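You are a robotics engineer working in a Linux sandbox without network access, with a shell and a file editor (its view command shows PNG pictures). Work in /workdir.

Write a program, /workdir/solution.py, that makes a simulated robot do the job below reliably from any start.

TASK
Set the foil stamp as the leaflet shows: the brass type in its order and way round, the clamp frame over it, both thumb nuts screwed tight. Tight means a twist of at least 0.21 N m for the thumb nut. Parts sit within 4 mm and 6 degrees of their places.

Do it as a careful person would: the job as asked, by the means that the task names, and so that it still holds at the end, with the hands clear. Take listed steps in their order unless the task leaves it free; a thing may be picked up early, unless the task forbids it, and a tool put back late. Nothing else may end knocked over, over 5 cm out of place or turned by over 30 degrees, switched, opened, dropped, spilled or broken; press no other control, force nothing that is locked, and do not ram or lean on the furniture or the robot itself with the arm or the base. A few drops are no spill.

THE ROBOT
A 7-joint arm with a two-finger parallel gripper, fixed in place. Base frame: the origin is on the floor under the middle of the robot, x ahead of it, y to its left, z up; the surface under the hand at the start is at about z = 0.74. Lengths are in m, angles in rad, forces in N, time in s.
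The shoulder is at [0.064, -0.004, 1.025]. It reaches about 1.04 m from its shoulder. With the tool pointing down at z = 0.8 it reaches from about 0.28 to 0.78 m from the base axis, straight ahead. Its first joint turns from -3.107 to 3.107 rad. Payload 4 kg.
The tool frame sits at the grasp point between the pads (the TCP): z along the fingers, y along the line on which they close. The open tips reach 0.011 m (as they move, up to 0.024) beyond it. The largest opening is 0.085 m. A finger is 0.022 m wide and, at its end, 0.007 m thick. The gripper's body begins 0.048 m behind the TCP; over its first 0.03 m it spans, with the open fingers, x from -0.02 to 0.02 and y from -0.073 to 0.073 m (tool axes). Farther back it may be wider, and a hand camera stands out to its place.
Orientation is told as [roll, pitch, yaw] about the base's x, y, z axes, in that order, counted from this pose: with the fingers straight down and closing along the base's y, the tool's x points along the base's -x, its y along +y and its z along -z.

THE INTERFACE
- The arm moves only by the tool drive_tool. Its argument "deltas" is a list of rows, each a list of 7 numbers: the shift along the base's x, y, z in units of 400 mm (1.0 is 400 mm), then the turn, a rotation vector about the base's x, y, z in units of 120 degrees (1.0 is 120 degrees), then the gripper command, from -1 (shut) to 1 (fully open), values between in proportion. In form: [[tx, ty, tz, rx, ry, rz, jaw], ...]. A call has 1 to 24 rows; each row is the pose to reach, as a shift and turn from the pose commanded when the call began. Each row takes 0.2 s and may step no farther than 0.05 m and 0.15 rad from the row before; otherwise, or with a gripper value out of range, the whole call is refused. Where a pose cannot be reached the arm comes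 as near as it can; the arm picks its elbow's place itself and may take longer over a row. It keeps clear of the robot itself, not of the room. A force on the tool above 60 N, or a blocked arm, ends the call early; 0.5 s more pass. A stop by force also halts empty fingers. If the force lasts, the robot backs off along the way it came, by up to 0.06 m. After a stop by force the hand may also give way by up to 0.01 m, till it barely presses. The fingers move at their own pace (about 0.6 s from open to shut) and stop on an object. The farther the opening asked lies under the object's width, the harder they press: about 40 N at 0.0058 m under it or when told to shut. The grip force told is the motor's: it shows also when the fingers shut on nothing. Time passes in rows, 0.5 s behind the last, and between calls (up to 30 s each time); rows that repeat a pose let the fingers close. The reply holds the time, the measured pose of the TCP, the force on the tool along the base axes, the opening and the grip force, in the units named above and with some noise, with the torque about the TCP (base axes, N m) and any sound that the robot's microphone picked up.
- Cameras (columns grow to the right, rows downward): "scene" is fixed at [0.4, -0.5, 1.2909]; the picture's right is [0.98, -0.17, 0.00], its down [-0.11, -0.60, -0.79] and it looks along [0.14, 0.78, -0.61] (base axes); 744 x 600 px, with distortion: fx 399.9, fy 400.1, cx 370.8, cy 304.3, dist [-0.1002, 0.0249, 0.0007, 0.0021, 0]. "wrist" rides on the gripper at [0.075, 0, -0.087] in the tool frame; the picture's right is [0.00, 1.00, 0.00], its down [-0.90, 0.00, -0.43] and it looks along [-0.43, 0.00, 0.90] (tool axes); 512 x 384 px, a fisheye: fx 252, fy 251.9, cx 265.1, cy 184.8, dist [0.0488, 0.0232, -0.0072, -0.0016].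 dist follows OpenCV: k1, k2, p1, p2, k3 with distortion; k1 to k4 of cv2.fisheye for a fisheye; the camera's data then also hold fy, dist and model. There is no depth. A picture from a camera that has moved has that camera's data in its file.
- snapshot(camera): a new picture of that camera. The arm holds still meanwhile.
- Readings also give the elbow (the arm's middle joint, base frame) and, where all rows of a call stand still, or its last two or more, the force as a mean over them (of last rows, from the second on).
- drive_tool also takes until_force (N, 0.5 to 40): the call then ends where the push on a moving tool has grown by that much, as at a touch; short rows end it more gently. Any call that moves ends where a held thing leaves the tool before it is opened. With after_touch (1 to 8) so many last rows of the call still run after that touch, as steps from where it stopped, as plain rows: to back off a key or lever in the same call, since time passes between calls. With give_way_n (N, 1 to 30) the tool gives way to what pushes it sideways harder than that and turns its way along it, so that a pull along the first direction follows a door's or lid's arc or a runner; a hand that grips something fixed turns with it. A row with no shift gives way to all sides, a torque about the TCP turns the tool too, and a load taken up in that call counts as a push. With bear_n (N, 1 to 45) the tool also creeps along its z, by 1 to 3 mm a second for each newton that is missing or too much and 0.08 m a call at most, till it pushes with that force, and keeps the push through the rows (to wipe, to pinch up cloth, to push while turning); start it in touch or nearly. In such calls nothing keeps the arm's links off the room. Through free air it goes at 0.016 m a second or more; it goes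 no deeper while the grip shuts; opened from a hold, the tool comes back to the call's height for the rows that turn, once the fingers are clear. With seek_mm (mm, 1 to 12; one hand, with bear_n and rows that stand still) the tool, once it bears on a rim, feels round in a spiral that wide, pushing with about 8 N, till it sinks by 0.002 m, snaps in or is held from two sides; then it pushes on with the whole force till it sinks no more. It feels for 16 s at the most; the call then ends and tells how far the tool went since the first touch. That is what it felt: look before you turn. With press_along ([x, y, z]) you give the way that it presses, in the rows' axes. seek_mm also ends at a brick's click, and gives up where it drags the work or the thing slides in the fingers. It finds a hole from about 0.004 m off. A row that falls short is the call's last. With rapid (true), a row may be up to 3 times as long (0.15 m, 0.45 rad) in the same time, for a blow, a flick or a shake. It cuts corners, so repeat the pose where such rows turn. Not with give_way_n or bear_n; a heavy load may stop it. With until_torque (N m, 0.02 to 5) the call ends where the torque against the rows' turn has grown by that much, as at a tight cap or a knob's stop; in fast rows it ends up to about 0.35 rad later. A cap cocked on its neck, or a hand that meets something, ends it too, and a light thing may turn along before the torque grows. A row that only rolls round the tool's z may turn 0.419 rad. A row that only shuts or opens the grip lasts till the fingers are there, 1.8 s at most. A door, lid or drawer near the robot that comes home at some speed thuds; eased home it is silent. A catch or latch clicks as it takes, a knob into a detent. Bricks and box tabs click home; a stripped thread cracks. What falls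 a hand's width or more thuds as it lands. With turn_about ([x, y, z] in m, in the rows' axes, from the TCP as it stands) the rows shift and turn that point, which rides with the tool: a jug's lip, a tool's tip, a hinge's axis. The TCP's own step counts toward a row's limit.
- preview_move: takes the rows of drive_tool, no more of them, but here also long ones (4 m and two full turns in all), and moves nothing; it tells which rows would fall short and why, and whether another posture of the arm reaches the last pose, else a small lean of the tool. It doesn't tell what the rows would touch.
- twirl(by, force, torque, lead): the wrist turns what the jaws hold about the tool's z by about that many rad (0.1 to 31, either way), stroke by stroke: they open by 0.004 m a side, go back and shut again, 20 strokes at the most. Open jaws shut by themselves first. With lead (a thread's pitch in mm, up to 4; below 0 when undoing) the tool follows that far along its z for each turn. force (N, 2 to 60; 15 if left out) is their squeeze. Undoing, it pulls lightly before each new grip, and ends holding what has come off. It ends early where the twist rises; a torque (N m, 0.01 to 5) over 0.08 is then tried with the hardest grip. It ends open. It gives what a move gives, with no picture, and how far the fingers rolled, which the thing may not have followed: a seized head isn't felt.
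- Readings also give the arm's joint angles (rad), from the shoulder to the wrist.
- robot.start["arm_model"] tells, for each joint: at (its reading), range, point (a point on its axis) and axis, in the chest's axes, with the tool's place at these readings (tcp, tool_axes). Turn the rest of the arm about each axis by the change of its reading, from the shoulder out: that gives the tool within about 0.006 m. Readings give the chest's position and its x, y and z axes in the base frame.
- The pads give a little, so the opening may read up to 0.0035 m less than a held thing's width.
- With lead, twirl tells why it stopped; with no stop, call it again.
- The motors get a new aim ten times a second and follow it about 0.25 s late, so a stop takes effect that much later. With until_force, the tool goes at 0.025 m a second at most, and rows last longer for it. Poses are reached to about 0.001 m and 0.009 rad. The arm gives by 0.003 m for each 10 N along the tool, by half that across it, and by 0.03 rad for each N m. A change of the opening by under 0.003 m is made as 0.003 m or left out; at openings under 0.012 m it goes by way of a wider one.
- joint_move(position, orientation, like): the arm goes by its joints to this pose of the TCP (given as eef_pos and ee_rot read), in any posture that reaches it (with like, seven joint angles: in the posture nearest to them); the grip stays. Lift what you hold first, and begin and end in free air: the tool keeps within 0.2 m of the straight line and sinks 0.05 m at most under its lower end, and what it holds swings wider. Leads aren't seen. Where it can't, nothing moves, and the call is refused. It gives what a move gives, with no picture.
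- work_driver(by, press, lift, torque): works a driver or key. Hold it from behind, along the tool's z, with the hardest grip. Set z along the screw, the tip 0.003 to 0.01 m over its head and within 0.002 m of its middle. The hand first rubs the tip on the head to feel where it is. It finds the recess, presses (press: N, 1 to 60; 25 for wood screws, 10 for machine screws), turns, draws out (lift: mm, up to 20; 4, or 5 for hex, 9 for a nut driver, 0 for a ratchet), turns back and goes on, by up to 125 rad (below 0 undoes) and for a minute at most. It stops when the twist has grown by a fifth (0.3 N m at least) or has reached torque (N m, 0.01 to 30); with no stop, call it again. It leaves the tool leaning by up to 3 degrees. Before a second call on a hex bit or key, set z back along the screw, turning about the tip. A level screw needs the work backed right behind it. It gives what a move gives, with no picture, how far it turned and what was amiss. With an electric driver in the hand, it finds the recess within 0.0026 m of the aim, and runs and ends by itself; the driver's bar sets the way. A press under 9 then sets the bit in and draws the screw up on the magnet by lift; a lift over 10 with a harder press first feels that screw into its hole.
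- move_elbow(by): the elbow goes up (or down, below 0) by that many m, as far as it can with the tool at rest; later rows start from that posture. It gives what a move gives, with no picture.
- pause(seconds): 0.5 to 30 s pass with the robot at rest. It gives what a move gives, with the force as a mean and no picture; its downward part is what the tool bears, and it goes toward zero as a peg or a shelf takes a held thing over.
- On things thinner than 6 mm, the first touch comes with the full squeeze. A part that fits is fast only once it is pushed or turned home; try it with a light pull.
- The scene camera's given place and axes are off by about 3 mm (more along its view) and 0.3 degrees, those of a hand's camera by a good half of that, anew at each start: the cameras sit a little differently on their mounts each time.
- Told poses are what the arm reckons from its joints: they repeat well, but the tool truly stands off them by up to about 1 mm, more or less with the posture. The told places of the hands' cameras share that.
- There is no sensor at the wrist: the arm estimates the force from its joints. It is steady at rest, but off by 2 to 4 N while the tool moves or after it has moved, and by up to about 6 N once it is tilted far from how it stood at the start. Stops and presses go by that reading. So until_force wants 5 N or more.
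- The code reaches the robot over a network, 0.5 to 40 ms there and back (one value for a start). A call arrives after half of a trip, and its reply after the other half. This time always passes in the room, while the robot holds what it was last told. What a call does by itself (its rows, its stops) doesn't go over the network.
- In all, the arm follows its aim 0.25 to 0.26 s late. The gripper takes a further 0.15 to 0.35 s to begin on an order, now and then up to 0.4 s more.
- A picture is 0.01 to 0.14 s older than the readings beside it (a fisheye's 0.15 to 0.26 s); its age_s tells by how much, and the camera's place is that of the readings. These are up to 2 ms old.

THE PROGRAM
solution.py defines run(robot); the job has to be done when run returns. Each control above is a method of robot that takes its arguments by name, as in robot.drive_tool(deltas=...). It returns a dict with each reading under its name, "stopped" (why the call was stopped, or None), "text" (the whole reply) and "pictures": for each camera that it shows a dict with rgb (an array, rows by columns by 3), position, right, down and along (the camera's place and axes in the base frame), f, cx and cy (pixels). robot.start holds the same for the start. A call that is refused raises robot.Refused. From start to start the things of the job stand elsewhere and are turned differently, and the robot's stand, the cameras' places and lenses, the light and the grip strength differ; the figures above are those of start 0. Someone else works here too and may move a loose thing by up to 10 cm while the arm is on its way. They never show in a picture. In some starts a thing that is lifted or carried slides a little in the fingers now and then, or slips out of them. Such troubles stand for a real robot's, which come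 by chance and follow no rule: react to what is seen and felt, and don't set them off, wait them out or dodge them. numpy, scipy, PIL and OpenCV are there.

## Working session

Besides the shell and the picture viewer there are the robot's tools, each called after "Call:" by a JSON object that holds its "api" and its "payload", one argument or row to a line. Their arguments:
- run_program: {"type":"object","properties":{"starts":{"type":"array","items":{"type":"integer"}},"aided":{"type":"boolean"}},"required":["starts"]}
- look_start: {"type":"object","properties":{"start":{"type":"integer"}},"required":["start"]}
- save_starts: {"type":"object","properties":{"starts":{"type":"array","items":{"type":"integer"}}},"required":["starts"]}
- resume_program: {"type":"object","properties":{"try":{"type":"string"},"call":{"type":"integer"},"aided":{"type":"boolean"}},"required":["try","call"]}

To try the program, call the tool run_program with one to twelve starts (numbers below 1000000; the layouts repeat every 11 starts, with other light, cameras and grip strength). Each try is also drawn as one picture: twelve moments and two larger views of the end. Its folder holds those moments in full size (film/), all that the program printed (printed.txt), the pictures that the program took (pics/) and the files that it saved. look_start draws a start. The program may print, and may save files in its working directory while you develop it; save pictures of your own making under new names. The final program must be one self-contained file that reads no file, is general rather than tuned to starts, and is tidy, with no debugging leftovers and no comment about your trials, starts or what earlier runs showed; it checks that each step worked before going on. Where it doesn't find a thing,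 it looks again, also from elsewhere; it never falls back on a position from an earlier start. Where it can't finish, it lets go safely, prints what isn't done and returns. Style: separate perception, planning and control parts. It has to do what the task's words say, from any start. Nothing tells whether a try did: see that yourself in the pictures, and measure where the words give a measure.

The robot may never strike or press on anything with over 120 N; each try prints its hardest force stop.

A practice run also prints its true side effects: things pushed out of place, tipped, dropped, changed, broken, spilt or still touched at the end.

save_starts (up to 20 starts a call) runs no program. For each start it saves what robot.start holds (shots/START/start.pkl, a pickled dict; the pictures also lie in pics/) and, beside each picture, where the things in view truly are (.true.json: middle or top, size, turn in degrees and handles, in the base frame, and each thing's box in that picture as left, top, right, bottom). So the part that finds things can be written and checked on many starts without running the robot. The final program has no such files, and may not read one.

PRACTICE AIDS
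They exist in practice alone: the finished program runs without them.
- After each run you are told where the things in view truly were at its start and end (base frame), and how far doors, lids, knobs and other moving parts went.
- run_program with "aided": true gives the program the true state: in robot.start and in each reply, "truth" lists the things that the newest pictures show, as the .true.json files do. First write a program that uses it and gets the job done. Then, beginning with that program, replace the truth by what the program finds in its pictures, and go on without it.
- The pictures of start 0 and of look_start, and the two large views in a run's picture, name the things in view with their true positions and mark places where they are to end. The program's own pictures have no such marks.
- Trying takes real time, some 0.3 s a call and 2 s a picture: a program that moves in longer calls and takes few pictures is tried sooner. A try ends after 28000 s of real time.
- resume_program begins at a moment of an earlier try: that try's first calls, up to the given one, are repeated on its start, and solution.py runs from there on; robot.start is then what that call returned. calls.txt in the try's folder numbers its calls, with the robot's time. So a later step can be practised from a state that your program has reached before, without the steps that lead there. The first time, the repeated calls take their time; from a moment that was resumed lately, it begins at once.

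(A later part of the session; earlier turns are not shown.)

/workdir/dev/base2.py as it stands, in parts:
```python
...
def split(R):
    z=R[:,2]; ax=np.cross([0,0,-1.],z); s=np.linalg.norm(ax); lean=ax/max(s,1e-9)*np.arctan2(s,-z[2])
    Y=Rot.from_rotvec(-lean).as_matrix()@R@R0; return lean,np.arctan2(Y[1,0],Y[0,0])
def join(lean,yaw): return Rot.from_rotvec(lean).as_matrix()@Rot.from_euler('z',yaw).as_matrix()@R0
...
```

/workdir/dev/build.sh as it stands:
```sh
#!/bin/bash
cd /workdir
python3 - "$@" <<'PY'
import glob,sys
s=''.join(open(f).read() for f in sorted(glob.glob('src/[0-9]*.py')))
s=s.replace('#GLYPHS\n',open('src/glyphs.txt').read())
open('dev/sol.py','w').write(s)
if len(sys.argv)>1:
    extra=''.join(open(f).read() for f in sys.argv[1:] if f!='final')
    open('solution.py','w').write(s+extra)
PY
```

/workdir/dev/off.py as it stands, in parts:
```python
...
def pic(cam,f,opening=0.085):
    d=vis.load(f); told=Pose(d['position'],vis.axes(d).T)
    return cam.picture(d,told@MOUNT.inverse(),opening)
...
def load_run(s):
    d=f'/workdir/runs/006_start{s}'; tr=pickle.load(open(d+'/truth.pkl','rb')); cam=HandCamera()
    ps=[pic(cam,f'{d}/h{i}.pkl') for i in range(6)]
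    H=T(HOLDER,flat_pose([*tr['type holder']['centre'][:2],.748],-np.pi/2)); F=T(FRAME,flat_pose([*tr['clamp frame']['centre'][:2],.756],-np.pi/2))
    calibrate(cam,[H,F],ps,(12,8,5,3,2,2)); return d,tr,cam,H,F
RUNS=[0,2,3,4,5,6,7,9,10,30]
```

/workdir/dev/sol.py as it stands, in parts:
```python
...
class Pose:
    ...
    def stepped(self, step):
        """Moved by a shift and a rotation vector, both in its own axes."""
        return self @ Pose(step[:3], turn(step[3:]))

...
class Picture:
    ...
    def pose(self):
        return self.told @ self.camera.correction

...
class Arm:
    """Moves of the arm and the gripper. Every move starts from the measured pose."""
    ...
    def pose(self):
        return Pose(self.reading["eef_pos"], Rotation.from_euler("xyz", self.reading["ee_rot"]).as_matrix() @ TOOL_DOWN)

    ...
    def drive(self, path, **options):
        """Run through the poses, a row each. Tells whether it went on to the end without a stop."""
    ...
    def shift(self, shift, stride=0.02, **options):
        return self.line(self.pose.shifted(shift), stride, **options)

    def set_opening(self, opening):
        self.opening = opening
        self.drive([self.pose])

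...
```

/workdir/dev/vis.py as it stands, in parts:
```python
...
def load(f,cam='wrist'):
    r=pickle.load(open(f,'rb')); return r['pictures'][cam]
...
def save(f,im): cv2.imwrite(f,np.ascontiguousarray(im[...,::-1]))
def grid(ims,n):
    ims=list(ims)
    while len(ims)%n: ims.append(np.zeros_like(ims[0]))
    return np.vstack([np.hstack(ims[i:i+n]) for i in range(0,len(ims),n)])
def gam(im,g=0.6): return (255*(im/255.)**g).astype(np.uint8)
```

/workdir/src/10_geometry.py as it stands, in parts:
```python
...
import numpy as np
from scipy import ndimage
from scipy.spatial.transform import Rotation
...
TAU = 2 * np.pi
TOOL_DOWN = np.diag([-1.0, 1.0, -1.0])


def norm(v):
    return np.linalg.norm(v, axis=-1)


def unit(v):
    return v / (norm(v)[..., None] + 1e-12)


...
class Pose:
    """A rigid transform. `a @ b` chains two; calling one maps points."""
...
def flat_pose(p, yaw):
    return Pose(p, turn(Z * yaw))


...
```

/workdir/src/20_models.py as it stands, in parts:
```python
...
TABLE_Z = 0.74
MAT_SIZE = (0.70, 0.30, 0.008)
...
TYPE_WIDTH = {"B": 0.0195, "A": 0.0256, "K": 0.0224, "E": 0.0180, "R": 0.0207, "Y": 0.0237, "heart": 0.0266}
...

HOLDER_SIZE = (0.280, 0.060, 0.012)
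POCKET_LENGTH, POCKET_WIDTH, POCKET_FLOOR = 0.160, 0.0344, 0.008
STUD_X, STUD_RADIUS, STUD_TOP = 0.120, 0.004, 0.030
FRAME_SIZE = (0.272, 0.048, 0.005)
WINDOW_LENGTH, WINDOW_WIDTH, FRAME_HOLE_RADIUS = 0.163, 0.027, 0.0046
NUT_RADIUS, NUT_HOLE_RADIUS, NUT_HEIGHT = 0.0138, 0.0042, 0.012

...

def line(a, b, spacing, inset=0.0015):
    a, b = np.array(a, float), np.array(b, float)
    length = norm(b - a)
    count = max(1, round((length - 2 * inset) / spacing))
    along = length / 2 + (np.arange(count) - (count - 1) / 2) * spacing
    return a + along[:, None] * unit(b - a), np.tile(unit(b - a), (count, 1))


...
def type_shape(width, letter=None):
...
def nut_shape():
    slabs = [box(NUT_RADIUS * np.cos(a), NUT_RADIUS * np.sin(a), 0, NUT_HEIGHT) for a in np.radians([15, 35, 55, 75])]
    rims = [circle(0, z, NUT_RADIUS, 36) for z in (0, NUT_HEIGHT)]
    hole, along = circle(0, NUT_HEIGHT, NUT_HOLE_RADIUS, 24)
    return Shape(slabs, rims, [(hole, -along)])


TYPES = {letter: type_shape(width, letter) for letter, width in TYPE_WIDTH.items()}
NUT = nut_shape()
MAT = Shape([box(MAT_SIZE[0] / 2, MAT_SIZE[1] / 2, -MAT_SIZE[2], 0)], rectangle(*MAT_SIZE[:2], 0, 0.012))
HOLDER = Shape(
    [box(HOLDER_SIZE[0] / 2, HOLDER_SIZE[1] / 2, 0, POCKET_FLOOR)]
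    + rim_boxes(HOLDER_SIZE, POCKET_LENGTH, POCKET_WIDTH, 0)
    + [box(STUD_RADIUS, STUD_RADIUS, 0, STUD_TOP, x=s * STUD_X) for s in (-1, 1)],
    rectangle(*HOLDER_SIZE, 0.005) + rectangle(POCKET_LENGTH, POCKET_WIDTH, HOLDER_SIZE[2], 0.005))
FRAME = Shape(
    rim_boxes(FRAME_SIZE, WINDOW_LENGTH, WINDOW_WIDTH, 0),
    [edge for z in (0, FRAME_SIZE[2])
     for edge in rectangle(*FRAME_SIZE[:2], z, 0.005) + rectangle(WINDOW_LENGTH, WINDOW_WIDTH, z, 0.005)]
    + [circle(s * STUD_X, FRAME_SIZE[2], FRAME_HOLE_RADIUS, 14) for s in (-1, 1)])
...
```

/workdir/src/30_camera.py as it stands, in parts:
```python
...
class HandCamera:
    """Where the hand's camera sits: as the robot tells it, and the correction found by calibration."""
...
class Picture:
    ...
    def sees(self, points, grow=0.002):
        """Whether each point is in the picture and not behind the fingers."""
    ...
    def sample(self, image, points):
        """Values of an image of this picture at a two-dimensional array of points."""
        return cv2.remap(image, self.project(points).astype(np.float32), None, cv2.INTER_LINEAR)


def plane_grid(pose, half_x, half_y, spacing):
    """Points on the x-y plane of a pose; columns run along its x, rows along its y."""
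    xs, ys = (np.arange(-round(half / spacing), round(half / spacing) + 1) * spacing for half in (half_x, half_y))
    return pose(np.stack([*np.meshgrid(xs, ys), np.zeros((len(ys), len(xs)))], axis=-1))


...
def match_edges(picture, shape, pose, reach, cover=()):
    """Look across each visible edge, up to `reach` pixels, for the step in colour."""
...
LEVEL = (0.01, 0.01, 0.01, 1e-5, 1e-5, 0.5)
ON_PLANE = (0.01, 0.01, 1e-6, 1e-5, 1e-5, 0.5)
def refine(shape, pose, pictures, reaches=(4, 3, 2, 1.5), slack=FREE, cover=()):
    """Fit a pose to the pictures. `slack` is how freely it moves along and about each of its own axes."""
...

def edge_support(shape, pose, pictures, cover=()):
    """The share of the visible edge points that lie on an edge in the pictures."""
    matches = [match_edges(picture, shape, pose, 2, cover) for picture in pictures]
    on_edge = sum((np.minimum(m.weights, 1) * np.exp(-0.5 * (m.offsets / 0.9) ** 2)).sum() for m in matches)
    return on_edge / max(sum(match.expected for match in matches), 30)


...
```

Call:
{"api": "resume_program", "payload": {
  "try": "007_start7",
  "call": 188,
  "aided": true
}}

```text
start 7: the program ran to its end; ended at 788 s after 255 calls; force stops 0; side effects: fs nut1 is still touched; picture: runs/009_start7/film.png
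truly, at the start (base frame, m): brass heart type middle [0.72, 0.289, 0.76], turned -172.0 degrees; brass y type middle [0.638, 0.407, 0.76], turned 33.0 degrees; brass r type middle [0.613, -0.182, 0.76], turned 104.0 degrees; brass e type middle [0.515, 0.283, 0.76], turned 41.0 degrees; brass k type middle [0.656, -0.279, 0.752], turned -136.0 degrees; brass a type middle [0.755, -0.079, 0.76], turned -23.0 degrees; brass b type middle [0.624, 0.331, 0.76], turned -69.0 degrees; clamp frame middle [0.537, 0.1, 0.758], turned -90.0 degrees; thumb nut middle [0.549, -0.069, 0.754], turned 150.0 degrees; thumb nut middle [0.482, -0.203, 0.754], turned 89.0 degrees; type work board middle [0.622, 0.1, 0.748], turned -90.0 degrees
truly, at the end (base frame, m): brass heart type middle [0.642, 0.163, 0.768], turned -90.0 degrees; brass y type middle [0.642, 0.138, 0.768], turned -90.0 degrees; brass r type middle [0.641, 0.115, 0.768], turned -90.0 degrees; brass e type middle [0.642, 0.096, 0.768], turned -90.0 degrees; brass k type middle [0.641, 0.076, 0.768], turned -90.0 degrees; brass a type middle [0.641, 0.052, 0.768], turned -90.0 degrees; brass b type middle [0.641, 0.029, 0.768], turned -90.0 degrees; clamp frame middle [0.642, 0.099, 0.764], turned -90.0 degrees; thumb nut middle [0.641, -0.021, 0.772], turned 130.0 degrees; thumb nut middle [0.642, 0.219, 0.772], turned 56.0 degrees; type holder middle [0.641, 0.099, 0.763], turned -90.0 degrees; type work board middle [0.622, 0.1, 0.748], turned -90.0 degrees; foil stamp leaflet middle [0.899, 0.078, 0.873], turned -90.0 degrees
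open (0.17, 0.01) (76.0, [0.766, 0.779])
shut (0.14, 0.08) (76.0, [0.766, 0.779])
0 -3.063 (0.22, 0.04) (76.0, [0.766, 0.779]) 0.0271 None []
1 -3.122 (0.1, 0.07) (75.0, [0.766, 0.779]) 0.0271 None []
2 3.101 (0.25, 0.08) (72.0, [0.766, 0.779]) 0.0271 None []
3 3.046 (0.32, 0.06) (70.0, [0.766, 0.779]) 0.0271 None []
4 2.983 (0.27, 0.1) (67.0, [0.766, 0.779]) 0.0271 None []
5 2.927 (0.31, 0.11) (65.0, [0.766, 0.779]) 0.0271 None []
6 2.869 (0.38, 0.17) (63.0, [0.766, 0.779]) 0.0276 None []
7 2.812 (0.38, 0.07) (61.0, [0.766, 0.779]) 0.0276 None []
8 2.749 (0.3, 0.13) (60.0, [0.766, 0.779]) 0.0276 None []
9 2.684 (0.37, 0.04) (60.0, [0.766, 0.779]) 0.0281 None []
10 2.627 (0.34, 0.09) (60.0, [0.766, 0.779]) 0.0281 None []
11 2.564 (0.28, 0.08) (60.0, [0.766, 0.779]) 0.0281 None []
12 2.499 (0.2, 0.09) (60.0, [0.766, 0.779]) 0.0276 None []
13 2.443 (0.12, 0.08) (60.0, [0.766, 0.779]) 0.0276 None []
14 2.384 (0.21, 0.11) (60.0, [0.766, 0.779]) 0.0271 None []
15 2.327 (0.3, 0.08) (60.0, [0.766, 0.779]) 0.0271 None []
16 2.272 (0.45, 0.07) (59.0, [0.766, 0.779]) 0.0276 None []
17 2.206 (0.44, 0.05) (58.0, [0.766, 0.779]) 0.0276 None []
18 2.145 (0.35, 0.03) (58.0, [0.766, 0.779]) 0.0281 None []
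19 2.08 (0.32, 0.03) (58.0, [0.766, 0.779]) 0.0281 None []
20 2.023 (0.29, 0.06) (58.0, [0.766, 0.779]) 0.0281 None []
21 1.962 (0.03, 0.07) (58.0, [0.766, 0.779]) 0.0281 None []
22 1.902 (0.02, 0.05) (58.0, [0.766, 0.779]) 0.0276 None []
23 1.836 (0.04, 0.03) (58.0, [0.766, 0.779]) 0.0271 None []
24 1.787 (0.24, 0.08) (58.0, [0.766, 0.779]) 0.0271 None []
25 1.729 (0.27, 0.07) (57.0, [0.766, 0.779]) 0.0271 None []
26 1.665 (0.32, 0.03) (56.0, [0.766, 0.779]) 0.0276 None []
27 1.608 (0.39, 0.03) (56.0, [0.766, 0.779]) 0.0276 None []
28 1.545 (0.3, 0.04) (56.0, [0.766, 0.779]) 0.0281 None []
29 1.484 (0.26, 0.08) (56.0, [0.766, 0.779]) 0.0281 None []
```

```bash
cd /workdir && cat > dev/t2.py <<'EOF'
def run(robot):
    def yaw():
        r=robot.snapshot(camera='wrist'); return [(t['yaw'],t['foot_top_z']) for t in r['truth'] if t['name']=='thumb nut'][-1],[t['centre']+[t['yaw']] for t in r['truth'] if t['name']=='type holder']
    print(yaw())
    for tq in (.05,.05,.1,.15,.2,.25,.3,.3,.35,.4,.5,.6,.8,1.0,1.5):
        r=robot.twirl(by=3.,force=15,torque=tq,lead=1.25); print(tq,yaw(),r['fingers rolled'],r['strokes'],r['ee_rot'],r['stopped'],r['text'].split('strokes')[1][4:].replace('stopped: '+str(r['stopped']),''))
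EOF
dev/build.sh final dev/t2.py
```

```text
(no output)
```

Call:
{"api": "resume_program", "payload": {
  "try": "007_start7",
  "call": 186,
  "aided": true
}}

```text
start 7: the program ran to its end; ended at 849 s after 31 calls; force stops 0; side effects: none; picture: runs/010_start7/film.png
truly, at the start (base frame, m): brass heart type middle [0.72, 0.289, 0.76], turned -172.0 degrees; brass y type middle [0.638, 0.407, 0.76], turned 33.0 degrees; brass r type middle [0.613, -0.182, 0.76], turned 104.0 degrees; brass e type middle [0.515, 0.283, 0.76], turned 41.0 degrees; brass k type middle [0.656, -0.279, 0.752], turned -136.0 degrees; brass a type middle [0.755, -0.079, 0.76], turned -23.0 degrees; brass b type middle [0.624, 0.331, 0.76], turned -69.0 degrees; clamp frame middle [0.537, 0.1, 0.758], turned -90.0 degrees; thumb nut middle [0.549, -0.069, 0.754], turned 150.0 degrees; thumb nut middle [0.482, -0.203, 0.754], turned 89.0 degrees; type work board middle [0.622, 0.1, 0.748], turned -90.0 degrees
truly, at the end (base frame, m): brass heart type middle [0.643, 0.164, 0.768], turned -90.0 degrees; brass y type middle [0.643, 0.138, 0.768], turned -90.0 degrees; brass r type middle [0.642, 0.116, 0.768], turned -90.0 degrees; brass e type middle [0.642, 0.096, 0.768], turned -90.0 degrees; brass k type middle [0.641, 0.076, 0.768], turned -90.0 degrees; brass a type middle [0.641, 0.052, 0.768], turned -90.0 degrees; brass b type middle [0.641, 0.029, 0.768], turned -90.0 degrees; clamp frame middle [0.643, 0.1, 0.764], turned -90.0 degrees; thumb nut middle [0.641, -0.02, 0.772], turned 130.0 degrees; thumb nut middle [0.642, 0.22, 0.772], turned 54.0 degrees; type holder middle [0.642, 0.1, 0.763], turned -90.0 degrees; type work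 board middle [0.622, 0.1, 0.748], turned -90.0 degrees; foil stamp leaflet middle [0.899, 0.078, 0.873], turned -90.0 degrees
((-176.0, [0.766, 0.779]), [[0.642, 0.1, 0.763, -90.0]])
0.05 ((87.0, [0.766, 0.779]), [[0.642, 0.1, 0.763, -90.0]]) 1.588 3 [0.017, 0.014, 2.606] the twist at the wrist rose to the torque asked for 
0.05 ((86.0, [0.766, 0.779]), [[0.642, 0.1, 0.763, -90.0]]) 0.0 2 [0.017, 0.014, 2.606] the twist at the wrist rose to the torque asked for 
0.1 ((82.0, [0.766, 0.779]), [[0.642, 0.1, 0.763, -90.0]]) 0.035 2 [0.018, 0.016, 2.548] the twist at the wrist rose to the torque asked for 
0.15 ((77.0, [0.766, 0.779]), [[0.642, 0.1, 0.763, -90.0]]) 0.017 2 [0.018, 0.016, 2.487] the twist at the wrist rose to the torque asked for 
0.2 ((66.0, [0.766, 0.779]), [[0.642, 0.1, 0.763, -90.0]]) 0.017 2 [0.016, 0.016, 2.454] the twist at the wrist rose to the torque asked for 
0.25 ((64.0, [0.766, 0.779]), [[0.642, 0.1, 0.763, -90.0]]) 0.017 2 [0.012, 0.016, 2.435] the twist at the wrist rose to the torque asked for 
0.3 ((61.0, [0.766, 0.779]), [[0.642, 0.1, 0.763, -90.0]]) 0.017 2 [0.009, 0.014, 2.386] the twist at the wrist rose to the torque asked for 
0.3 ((61.0, [0.766, 0.779]), [[0.642, 0.1, 0.763, -90.0]]) 0.035 2 [0.007, 0.014, 2.328] the twist at the wrist rose to the torque asked for 
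0.35 ((61.0, [0.766, 0.779]), [[0.642, 0.1, 0.763, -90.0]]) 0.017 2 [0.009, 0.014, 2.323] the twist at the wrist rose to the torque asked for 
0.4 ((61.0, [0.766, 0.779]), [[0.642, 0.1, 0.763, -90.0]]) 0.0 2 [0.008, 0.012, 2.325] the twist at the wrist rose to the torque asked for 
0.5 ((59.0, [0.766, 0.779]), [[0.642, 0.1, 0.763, -90.0]]) 3.002 4 [0.006, 0.012, 2.337] None 
0.6 ((57.0, [0.766, 0.779]), [[0.642, 0.1, 0.763, -90.0]]) 3.002 3 [-0.005, 0.016, 1.442] None 
0.8 ((56.0, [0.766, 0.779]), [[0.642, 0.1, 0.763, -90.0]]) 3.002 2 [-0.017, 0.005, 0.538] None 
1.0 ((55.0, [0.766, 0.779]), [[0.642, 0.1, 0.763, -90.0]]) 2.286 5 [-0.005, 0.016, 0.984] it turns too hard, or the strokes slip, at about 0.60 N m stopped: it turns too hard, or the 
1.5 ((54.0, [0.766, 0.779]), [[0.642, 0.1, 0.763, -90.0]]) 3.002 3 [-0.005, 0.014, 1.133] None
```

```bash
cd /workdir && cat > dev/t2.py <<'EOF'
def run(robot):
    a=Arm.__new__(Arm); a.robot=robot; a.reading=robot.start; a.opening=.04
    def yaw():
        r=robot.snapshot(camera='wrist'); return [t['yaw'] for t in r['truth'] if t['name']=='thumb nut'][-1]
    def roll(x,**k): a.drive([a.pose.stepped(np.array([0,0,0,0,0,x]))],**k); return a.reading['wrist_torque'][2]
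    a.shift(-Z*.003); a.set_opening(0)
    for rep in range(4):
        out=[(roll(.07),yaw()) for i in range(36 if rep==0 else 22)]
        print('tighten',' '.join(f'{y:.0f}:{t:.2f}' for t,y in out))
        a.set_opening(.04); roll(.1); a.set_opening(0)
        out=[(roll(-.07),yaw()) for i in range(22)]
        print('undo',' '.join(f'{y:.0f}:{t:.2f}' for t,y in out))
EOF
dev/build.sh final dev/t2.py
```

```text
(no output)
```

Call:
{"api": "resume_program", "payload": {
  "try": "007_start7",
  "call": 186,
  "aided": true
}}

```text
start 7: the program ran to its end; ended at 755 s after 394 calls; force stops 0; side effects: fs frame is still touched; fs nut1 is still touched; picture: runs/011_start7/film.png
truly, at the start (base frame, m): brass heart type middle [0.72, 0.289, 0.76], turned -172.0 degrees; brass y type middle [0.638, 0.407, 0.76], turned 33.0 degrees; brass r type middle [0.613, -0.182, 0.76], turned 104.0 degrees; brass e type middle [0.515, 0.283, 0.76], turned 41.0 degrees; brass k type middle [0.656, -0.279, 0.752], turned -136.0 degrees; brass a type middle [0.755, -0.079, 0.76], turned -23.0 degrees; brass b type middle [0.624, 0.331, 0.76], turned -69.0 degrees; clamp frame middle [0.537, 0.1, 0.758], turned -90.0 degrees; thumb nut middle [0.549, -0.069, 0.754], turned 150.0 degrees; thumb nut middle [0.482, -0.203, 0.754], turned 89.0 degrees; type work board middle [0.622, 0.1, 0.748], turned -90.0 degrees
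truly, at the end (base frame, m): brass heart type middle [0.642, 0.165, 0.768], turned -90.0 degrees; brass y type middle [0.642, 0.139, 0.768], turned -90.0 degrees; brass r type middle [0.641, 0.116, 0.768], turned -90.0 degrees; brass e type middle [0.642, 0.097, 0.768], turned -90.0 degrees; brass k type middle [0.641, 0.077, 0.768], turned -90.0 degrees; brass a type middle [0.641, 0.053, 0.768], turned -90.0 degrees; brass b type middle [0.641, 0.03, 0.768], turned -90.0 degrees; clamp frame middle [0.642, 0.1, 0.764], turned -90.0 degrees; thumb nut middle [0.641, -0.02, 0.772], turned 130.0 degrees; thumb nut middle [0.641, 0.22, 0.773], turned 152.0 degrees; type holder middle [0.641, 0.1, 0.763], turned -90.0 degrees; type work board middle [0.622, 0.1, 0.748], turned -90.0 degrees; foil stamp leaflet middle [0.899, 0.078, 0.873], turned -90.0 degrees
tighten -179:0.09 176:0.18 173:0.22 168:0.16 164:0.16 160:0.14 156:0.25 152:0.16 148:0.16 144:0.16 140:0.13 136:0.20 132:0.10 128:0.15 124:0.13 120:0.04 116:0.05 112:0.03 108:0.10 104:0.09 100:0.16 96:0.12 92:0.16 88:0.13 84:0.27 81:0.35 77:0.65 76:0.60 75:0.57 75:0.63 75:0.50 74:0.62 72:0.69 70:0.77 69:0.72 69:0.56
undo 73:-0.02 77:-0.01 81:0.00 85:0.05 89:0.02 94:0.07 98:0.10 102:0.16 105:0.12 110:0.05 114:0.14 118:0.10 122:0.06 126:0.05 130:0.13 134:0.11 138:0.10 142:0.05 146:0.05 150:0.12 154:0.15 158:0.05
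tighten 154:0.12 150:0.16 146:0.15 142:0.19 138:0.20 134:0.17 130:0.12 126:0.18 122:0.17 118:0.26 114:0.20 110:0.24 107:0.12 102:0.21 99:0.18 94:0.23 90:0.25 87:0.29 83:0.33 80:0.45 80:0.31 80:0.52
undo 83:0.09 87:0.09 91:0.23 95:0.22 99:0.12 102:0.12 106:0.06 110:0.02 114:0.23 118:0.18 122:0.16 126:0.18 130:0.22 134:0.19 138:0.13 142:0.05 146:0.05 150:0.08 153:0.07 157:0.18 161:0.18 165:0.14
tighten 162:0.22 157:0.26 153:0.25 149:0.28 145:0.11 141:0.12 137:0.23 133:0.20 129:0.10 125:0.12 121:0.09 117:0.19 113:0.27 109:0.10 105:0.09 101:0.17 97:0.18 93:0.27 89:0.23 85:0.28 81:0.38 77:0.36
undo 77:0.09 79:-0.01 83:0.04 87:0.11 91:0.06 95:0.04 99:0.14 103:0.04 107:0.09 111:0.04 115:0.05 119:0.01 123:0.00 127:-0.01 131:0.05 135:0.08 139:0.12 143:0.10 147:0.06 151:0.00 155:0.00 159:0.05
tighten 155:0.20 151:0.06 147:0.07 143:0.12 139:0.11 135:0.01 131:0.11 127:0.11 123:0.12 119:0.14 115:0.26 111:0.33 107:0.14 103:0.03 99:0.01 95:0.09 91:0.10 87:0.08 84:0.11 80:0.13 76:0.16 72:0.24
undo 72:0.05 72:-0.25 75:-0.25 79:-0.15 83:-0.05 87:0.10 92:0.18 96:0.27 100:0.14 104:0.01 108:0.09 112:0.03 116:0.02 120:0.07 124:0.14 128:0.14 132:0.24 136:0.05 140:0.06 144:-0.03 148:0.09 152:0.01
```

```bash
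cd /workdir && ./py - <<'EOF'
import vis,numpy as np
ims=[vis.gam(vis.load(f'runs/007_start7/{n}.pkl')['rgb'],.7) for n in ('E_above','E_low','frame_hover','frame_above','nut0_above','nut0_t3')]
vis.save('/tmp/a1.png',vis.grid(ims,3))
EOF
```

```text
(no output)
```

View /tmp/a1.png

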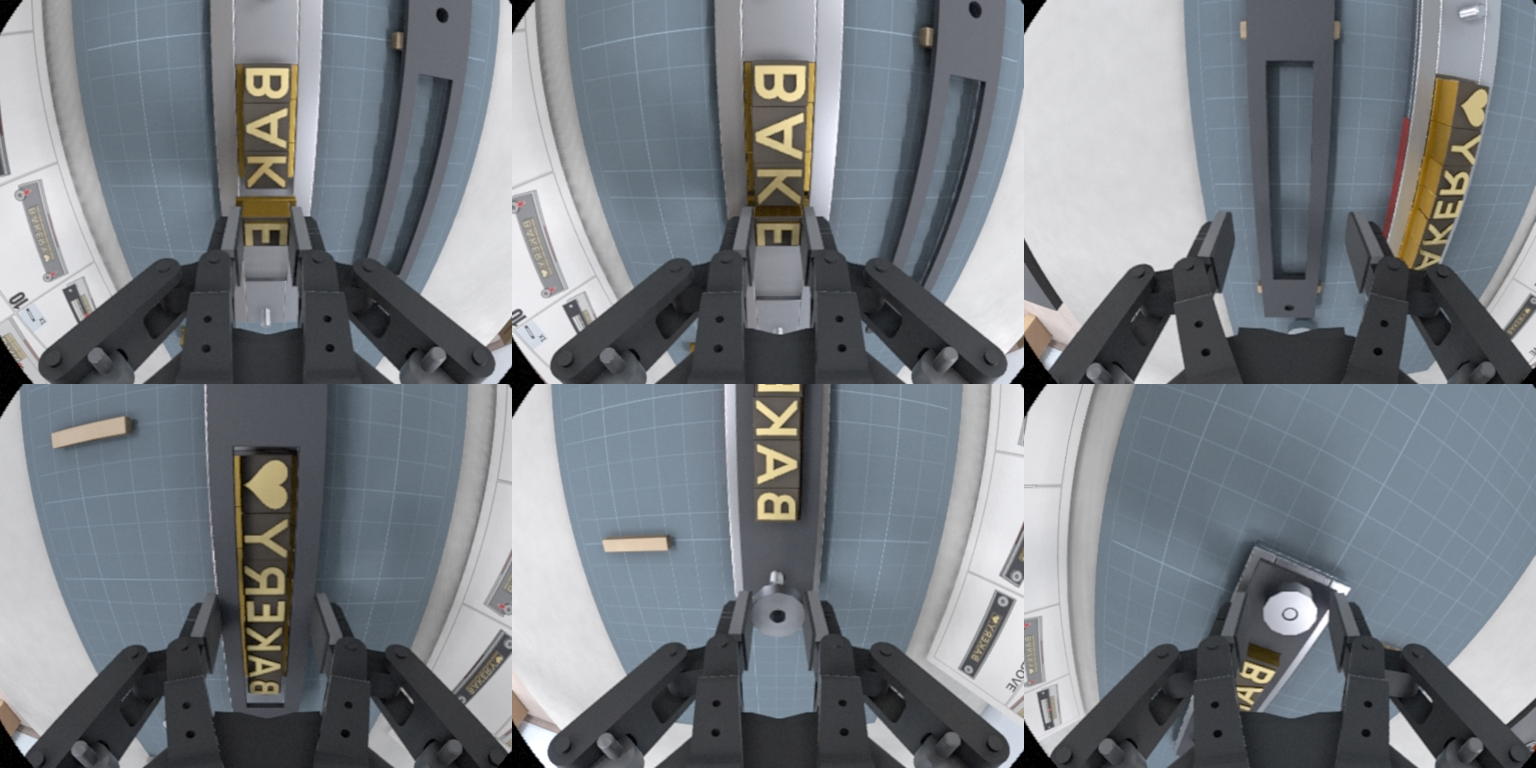

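```bash
cd /workdir && python3 - <<'EOF'
f='/workdir/src/20_models.py'; s=open(f).read()
s=s.replace('HOLDER_SIZE = (0.280, 0.060, 0.012)','HOLDER_SIZE = (0.280, 0.060, 0.013)').replace('FRAME_SIZE = (0.272, 0.048, 0.005)','FRAME_SIZE = (0.272, 0.048, 0.0054)')
s=s.replace('0.0138, 0.0042, 0.012','0.0138, 0.0042, 0.0124')
s=s.replace('''def line(a, b, spacing, inset=0.0015):''','''@dataclass(eq=False)
class Thing:
    """A thing on the table. `looks` counts the close looks it has had, `sure` whether its pose fits the pictures."""
    name: str
    shape: Shape
    pose: Pose
    sure: bool = False
    looks: int = 0

    @property
    def centre(self):
        return self.pose(self.shape.centre)


def line(a, b, spacing, inset=0.0015):''')
s=s.replace('''NUT = nut_shape()''','''BLANKS = {letter: type_shape(width) for letter, width in TYPE_WIDTH.items()}
NUT = nut_shape()''')
open(f,'w').write(s)
f='/workdir/src/10_geometry.py'; s=open(f).read()
s=s.replace('from scipy import ndimage','from scipy import fft, ndimage')
open(f,'w').write(s)
EOF
cat > src/40_finding.py <<'EOF'
# ---- Finding things in a top view of the table -------------------------------------------------------

class TopView:
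    """The pictures laid onto a level plane over the table, each point taken mostly from the steepest view."""
    SPACING = 0.002

    def __init__(self, pictures, z):
        self.points = plane_grid(Pose((0.58, 0, z)), 0.34, 0.66, self.SPACING)
        total, weights = np.zeros(self.points.shape), np.zeros(self.points.shape[:2])
        self.steepness = np.zeros_like(weights)
        for picture in pictures:
            steep = unit(picture.eye - self.points)[..., 2]
            seen = steep > 0.5
            seen[seen] = picture.sees(self.points[seen], 0.005)
            total += picture.sample(picture.logs, self.points) * (seen * steep ** 40)[..., None]
            weights += seen * steep ** 40
            self.steepness = np.maximum(self.steepness, seen * steep)
        self.seen = weights > 0
        nearest = ndimage.distance_transform_edt(~self.seen, return_distances=False, return_indices=True)
        self.logs = (total / np.maximum(weights, 1e-30)[..., None])[tuple(nearest)]

    def at(self, image, points):
        index = np.round((np.asarray(points) - self.points[0, 0])[..., 1::-1] / self.SPACING).astype(int)
        return image[tuple(np.clip(index, 0, np.array(image.shape[:2]) - 1).T)]

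    def peaks(self, image, least, apart):
        """The local maxima of an image as points, the highest first."""
        found = (image == ndimage.maximum_filter(image, 7)) & (image > least)
        result = []
        for point in self.points[found][np.argsort(-image[found])]:
            if all(norm(point - other) > apart for other in result):
                result.append(point)
        return result


def outline_matches(view, shape, z, count):
    """Level poses at which the shape's outline meets edges that run its way. The shape looks alike turned half round."""
    gradient = sum(way * ndimage.gaussian_filter(view.logs, (0.7, 0.7, 0), order)
                   for way, order in ((1, (0, 1, 0)), (1j, (1, 0, 0))))
    edges = (gradient ** 2).sum(axis=2)
    edges = edges / (np.abs(edges) + 0.06 ** 2) * ndimage.binary_erosion(view.seen, iterations=2)
    size = [fft.next_fast_len(side + 80) for side in edges.shape]
    spectrum = fft.fft2(ndimage.gaussian_filter(edges, 0.8).astype(np.complex64), size)
    best, best_yaw = np.zeros(edges.shape), np.zeros(edges.shape)
    for yaw in np.arange(0, np.pi, 0.004 / np.abs(shape.points).max()):
        pose, template = flat_pose((0, 0, 0), yaw), np.zeros(size, np.complex64)
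        index = np.round(pose(shape.points)[:, 1::-1] / view.SPACING).astype(int)
        template[tuple(index.T)] = -(pose(shape.tangents) @ (1, 1j, 0)) ** 2
        score = fft.ifft2(spectrum * fft.fft2(template).conj()).real[:len(best), :best.shape[1]]
        best_yaw[score > best], best = yaw, np.maximum(best, score)
    return [flat_pose((*p[:2], z), view.at(best_yaw, p)) for p in view.peaks(best, 0, 0.008)[:count]]


def colour_at(pictures, points):
    """Logarithms of the colour at points, from each picture that sees them."""
    return np.vstack([np.zeros((0, 3))] + [one.sample(one.logs, points[None])[0][one.sees(points)] for one in pictures])


def find_mat(pictures):
    z = TABLE_Z + MAT_SIZE[2]
    poses = [refine(MAT, pose, pictures, (8, 5, 3), ON_PLANE) for pose in outline_matches(TopView(pictures, z), MAT, z, 3)]
    support, pose = best_of((edge_support(MAT, pose, pictures, blur=3), pose) for pose in poses)
    if support < 0.4:
        return None
    return Thing("mat", MAT, pose if pose.R[:, 1] @ pose.p > 0 else pose.stepped(HALF_TURN), True)


def stripe_redness(pose, pictures):
    """How much redder the middle of the holder's -y side is than its top."""
    stripe, top = (colour_at(pictures, pose(line((-0.04, y, z), (0.04, y, z), 0.004)[0])) @ (1, -1, 0)
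                   for y, z in ((-HOLDER_SIZE[1] / 2 - 0.0005, 0.006), (-0.022, HOLDER_SIZE[2])))
    return np.percentile(stripe, 85) - np.median(top) if len(stripe) and len(top) else 0.0


def find_holder(pictures):
    z = TABLE_Z + MAT_SIZE[2]
    found = []
    for pose in outline_matches(TopView(pictures, z + HOLDER_SIZE[2]), HOLDER, z, 8):
        pose = refine(HOLDER, pose, pictures, (5, 3, 2), ON_PLANE)
        redness, pose = best_of((stripe_redness(one, pictures), one) for one in (pose, pose.stepped(HALF_TURN)))
        found.append((edge_support(HOLDER, pose, pictures, blur=1.5) * (redness > 0.2), pose))
    support, pose = best_of(found)
    return Thing("holder", HOLDER, pose, True) if support > 0.3 else None


def frame_darkness(pose, pictures):
    """How much darker the frame's ends are than what lies beside them."""
    xs = np.r_[np.arange(0.088, 0.112, 0.004), -np.arange(0.088, 0.112, 0.004)]
    on, beside = (colour_at(pictures, pose([(x, s * y, FRAME_SIZE[2]) for x in xs for s in (-1, 1)])) for y in (0.014, 0.042))
    return np.median(beside) - np.median(on) if len(on) and len(beside) else 0.0


def find_frame(pictures):
    z = TABLE_Z + 2 * MAT_SIZE[2]
    poses = [refine(FRAME, pose, pictures, (5, 3, 2), LEVEL)
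             for pose in outline_matches(TopView(pictures, z + FRAME_SIZE[2]), FRAME, z, 8)]
    support, pose = best_of((edge_support(FRAME, pose, pictures, blur=1.5) * (frame_darkness(pose, pictures) > 0.15), pose)
                            for pose in poses)
    return Thing("frame", FRAME, pose, True) if support > 0.3 else None


EOF
python3 - <<'EOF'
f='/workdir/src/30_camera.py'; s=open(f).read()
s=s.replace('''def edge_support(shape, pose, pictures, cover=()):
    """The share of the visible edge points that lie on an edge in the pictures."""
    matches = [match_edges(picture, shape, pose, 2, cover) for picture in pictures]
    on_edge = sum((np.minimum(m.weights, 1) * np.exp(-0.5 * (m.offsets / 0.9) ** 2)).sum() for m in matches)''','''def edge_support(shape, pose, pictures, cover=(), blur=0.9):
    """The share of the visible edge points that lie on an edge in the pictures, give or take `blur` pixels."""
    matches = [match_edges(picture, shape, pose, 2.2 * blur, cover) for picture in pictures]
    on_edge = sum((np.minimum(m.weights, 1) * np.exp(-0.5 * (m.offsets / blur) ** 2)).sum() for m in matches)''')
open(f,'w').write(s)
f='/workdir/src/10_geometry.py'; s=open(f).read()
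s=s.replace('''TOOL_DOWN = np.diag([-1.0, 1.0, -1.0])

''','''TOOL_DOWN = np.diag([-1.0, 1.0, -1.0])
HALF_TURN = np.array([0, 0, 0, 0, 0, np.pi])


def best_of(scored):
    """The pair with the highest score among pairs of score and item."""
    return max(scored, key=lambda pair: pair[0], default=(-np.inf, None))

''')
open(f,'w').write(s)
EOF
dev/build.sh; cat > dev/f1.py <<'EOF'
from off import *
from multiprocessing import Pool
def f(s):
    d=f'/workdir/runs/006_start{s}'; tr=pickle.load(open(d+'/truth.pkl','rb')); cam=HandCamera()
    ps=[pic(cam,f'{d}/{n}.pkl') for n in ('sc0','sc1','sa1','sa2','sa3')]; o=f'{s} '
    for fn,n in ((find_mat,'type work board'),(find_holder,'type holder'),(find_frame,'clamp frame')):
        t=time.time(); m=fn(ps)
        if m is None: o+='None | '; continue
        o+=f"{(m.pose.p[:2]-tr[n]['centre'][:2])*1e3} {np.degrees(m.pose.yaw):.1f} sup {edge_support(m.shape,m.pose,ps,blur=3 if fn is find_mat else 1.5):.2f} {time.time()-t:.1f}s "
        if fn is find_holder: o+=f'red {stripe_redness(m.pose,ps):.2f}/{stripe_redness(m.pose.stepped(HALF_TURN),ps):.2f} dark {frame_darkness(m.pose,ps):.2f}'
        if fn is find_frame: o+=f'dark {frame_darkness(m.pose,ps):.2f} z {m.pose.p[2]:.4f}'
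        o+=' | '
    return o
print(os.cpu_count())
with Pool(4) as p: print('\n'.join(p.map(f,RUNS)))
EOF
OMP_NUM_THREADS=1 ./py dev/f1.py
```

```text
2
0 [0.33 0.03] -90.2 sup 0.94 16.7s  | [0.15 0.03] -90.6 sup 0.81 11.5s red 0.29/-0.00 dark -0.28 | [0.05 0.46] 89.6 sup 0.78 15.1s dark 0.46 z 0.7561 | 
2 [0.23 0.49] -90.0 sup 0.98 15.8s  | [-0.2   0.62] -90.1 sup 0.94 10.7s red 0.36/0.00 dark -0.20 | [-0.34  0.46] 89.9 sup 0.93 13.7s dark 0.48 z 0.7564 | 
3 [-0.9   1.48] -89.9 sup 0.96 17.0s  | [-2.    1.23] -89.8 sup 0.91 10.1s red 0.28/-0.00 dark -0.24 | [-1.03  1.05] 90.1 sup 0.92 14.6s dark 0.48 z 0.7545 | 
4 [0.4  2.52] -89.9 sup 0.89 14.4s  | [-2.18  1.42] -89.9 sup 0.90 10.5s red 0.30/-0.00 dark -0.24 | [-0.33  1.17] 90.1 sup 0.84 13.1s dark 0.48 z 0.7503 | 
5 [0.61 3.4 ] -89.9 sup 0.89 17.9s  | [-0.24 -2.58] -90.0 sup 0.91 12.8s red 0.38/0.01 dark -0.27 | [ 0.52 -2.63] 90.0 sup 0.81 15.8s dark 0.44 z 0.7538 | 
6 [ 0.14 -0.27] -90.0 sup 0.94 18.7s  | [-0.88 -0.77] -90.0 sup 0.90 12.7s red 0.52/-0.00 dark -0.23 | [ 0.44 -0.46] 90.0 sup 0.82 14.8s dark 0.53 z 0.7536 | 
7 [ 0.32 -0.23] -89.8 sup 0.90 18.3s  | [-1.78  1.07] -89.4 sup 0.86 12.0s red 0.32/-0.00 dark -0.26 | [-0.06  0.46] 90.5 sup 0.88 14.1s dark 0.48 z 0.7531 | 
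9 [ 1.05 -0.07] -89.7 sup 0.93 17.0s  | [2.68 2.05] -89.4 sup 0.78 10.2s red 0.57/0.00 dark -0.32 | [0.48 0.76] 90.3 sup 0.73 12.0s dark 0.52 z 0.7615 | 
10 [-1.76  0.28] -90.2 sup 0.86 9.0s  | [-5.22 -0.9 ] -90.1 sup 0.75 5.3s red 0.54/-0.00 dark -0.29 | [-2.69  0.34] 89.9 sup 0.64 6.5s dark 0.51 z 0.7516 | 
30 [-0.66 -2.92] -90.3 sup 0.94 7.7s  | [-1.77 -2.48] -90.3 sup 0.87 6.6s red 0.35/-0.00 dark -0.27 | [-1.14 -2.04] 89.6 sup 0.73 8.6s dark 0.45 z 0.7546 | 
```

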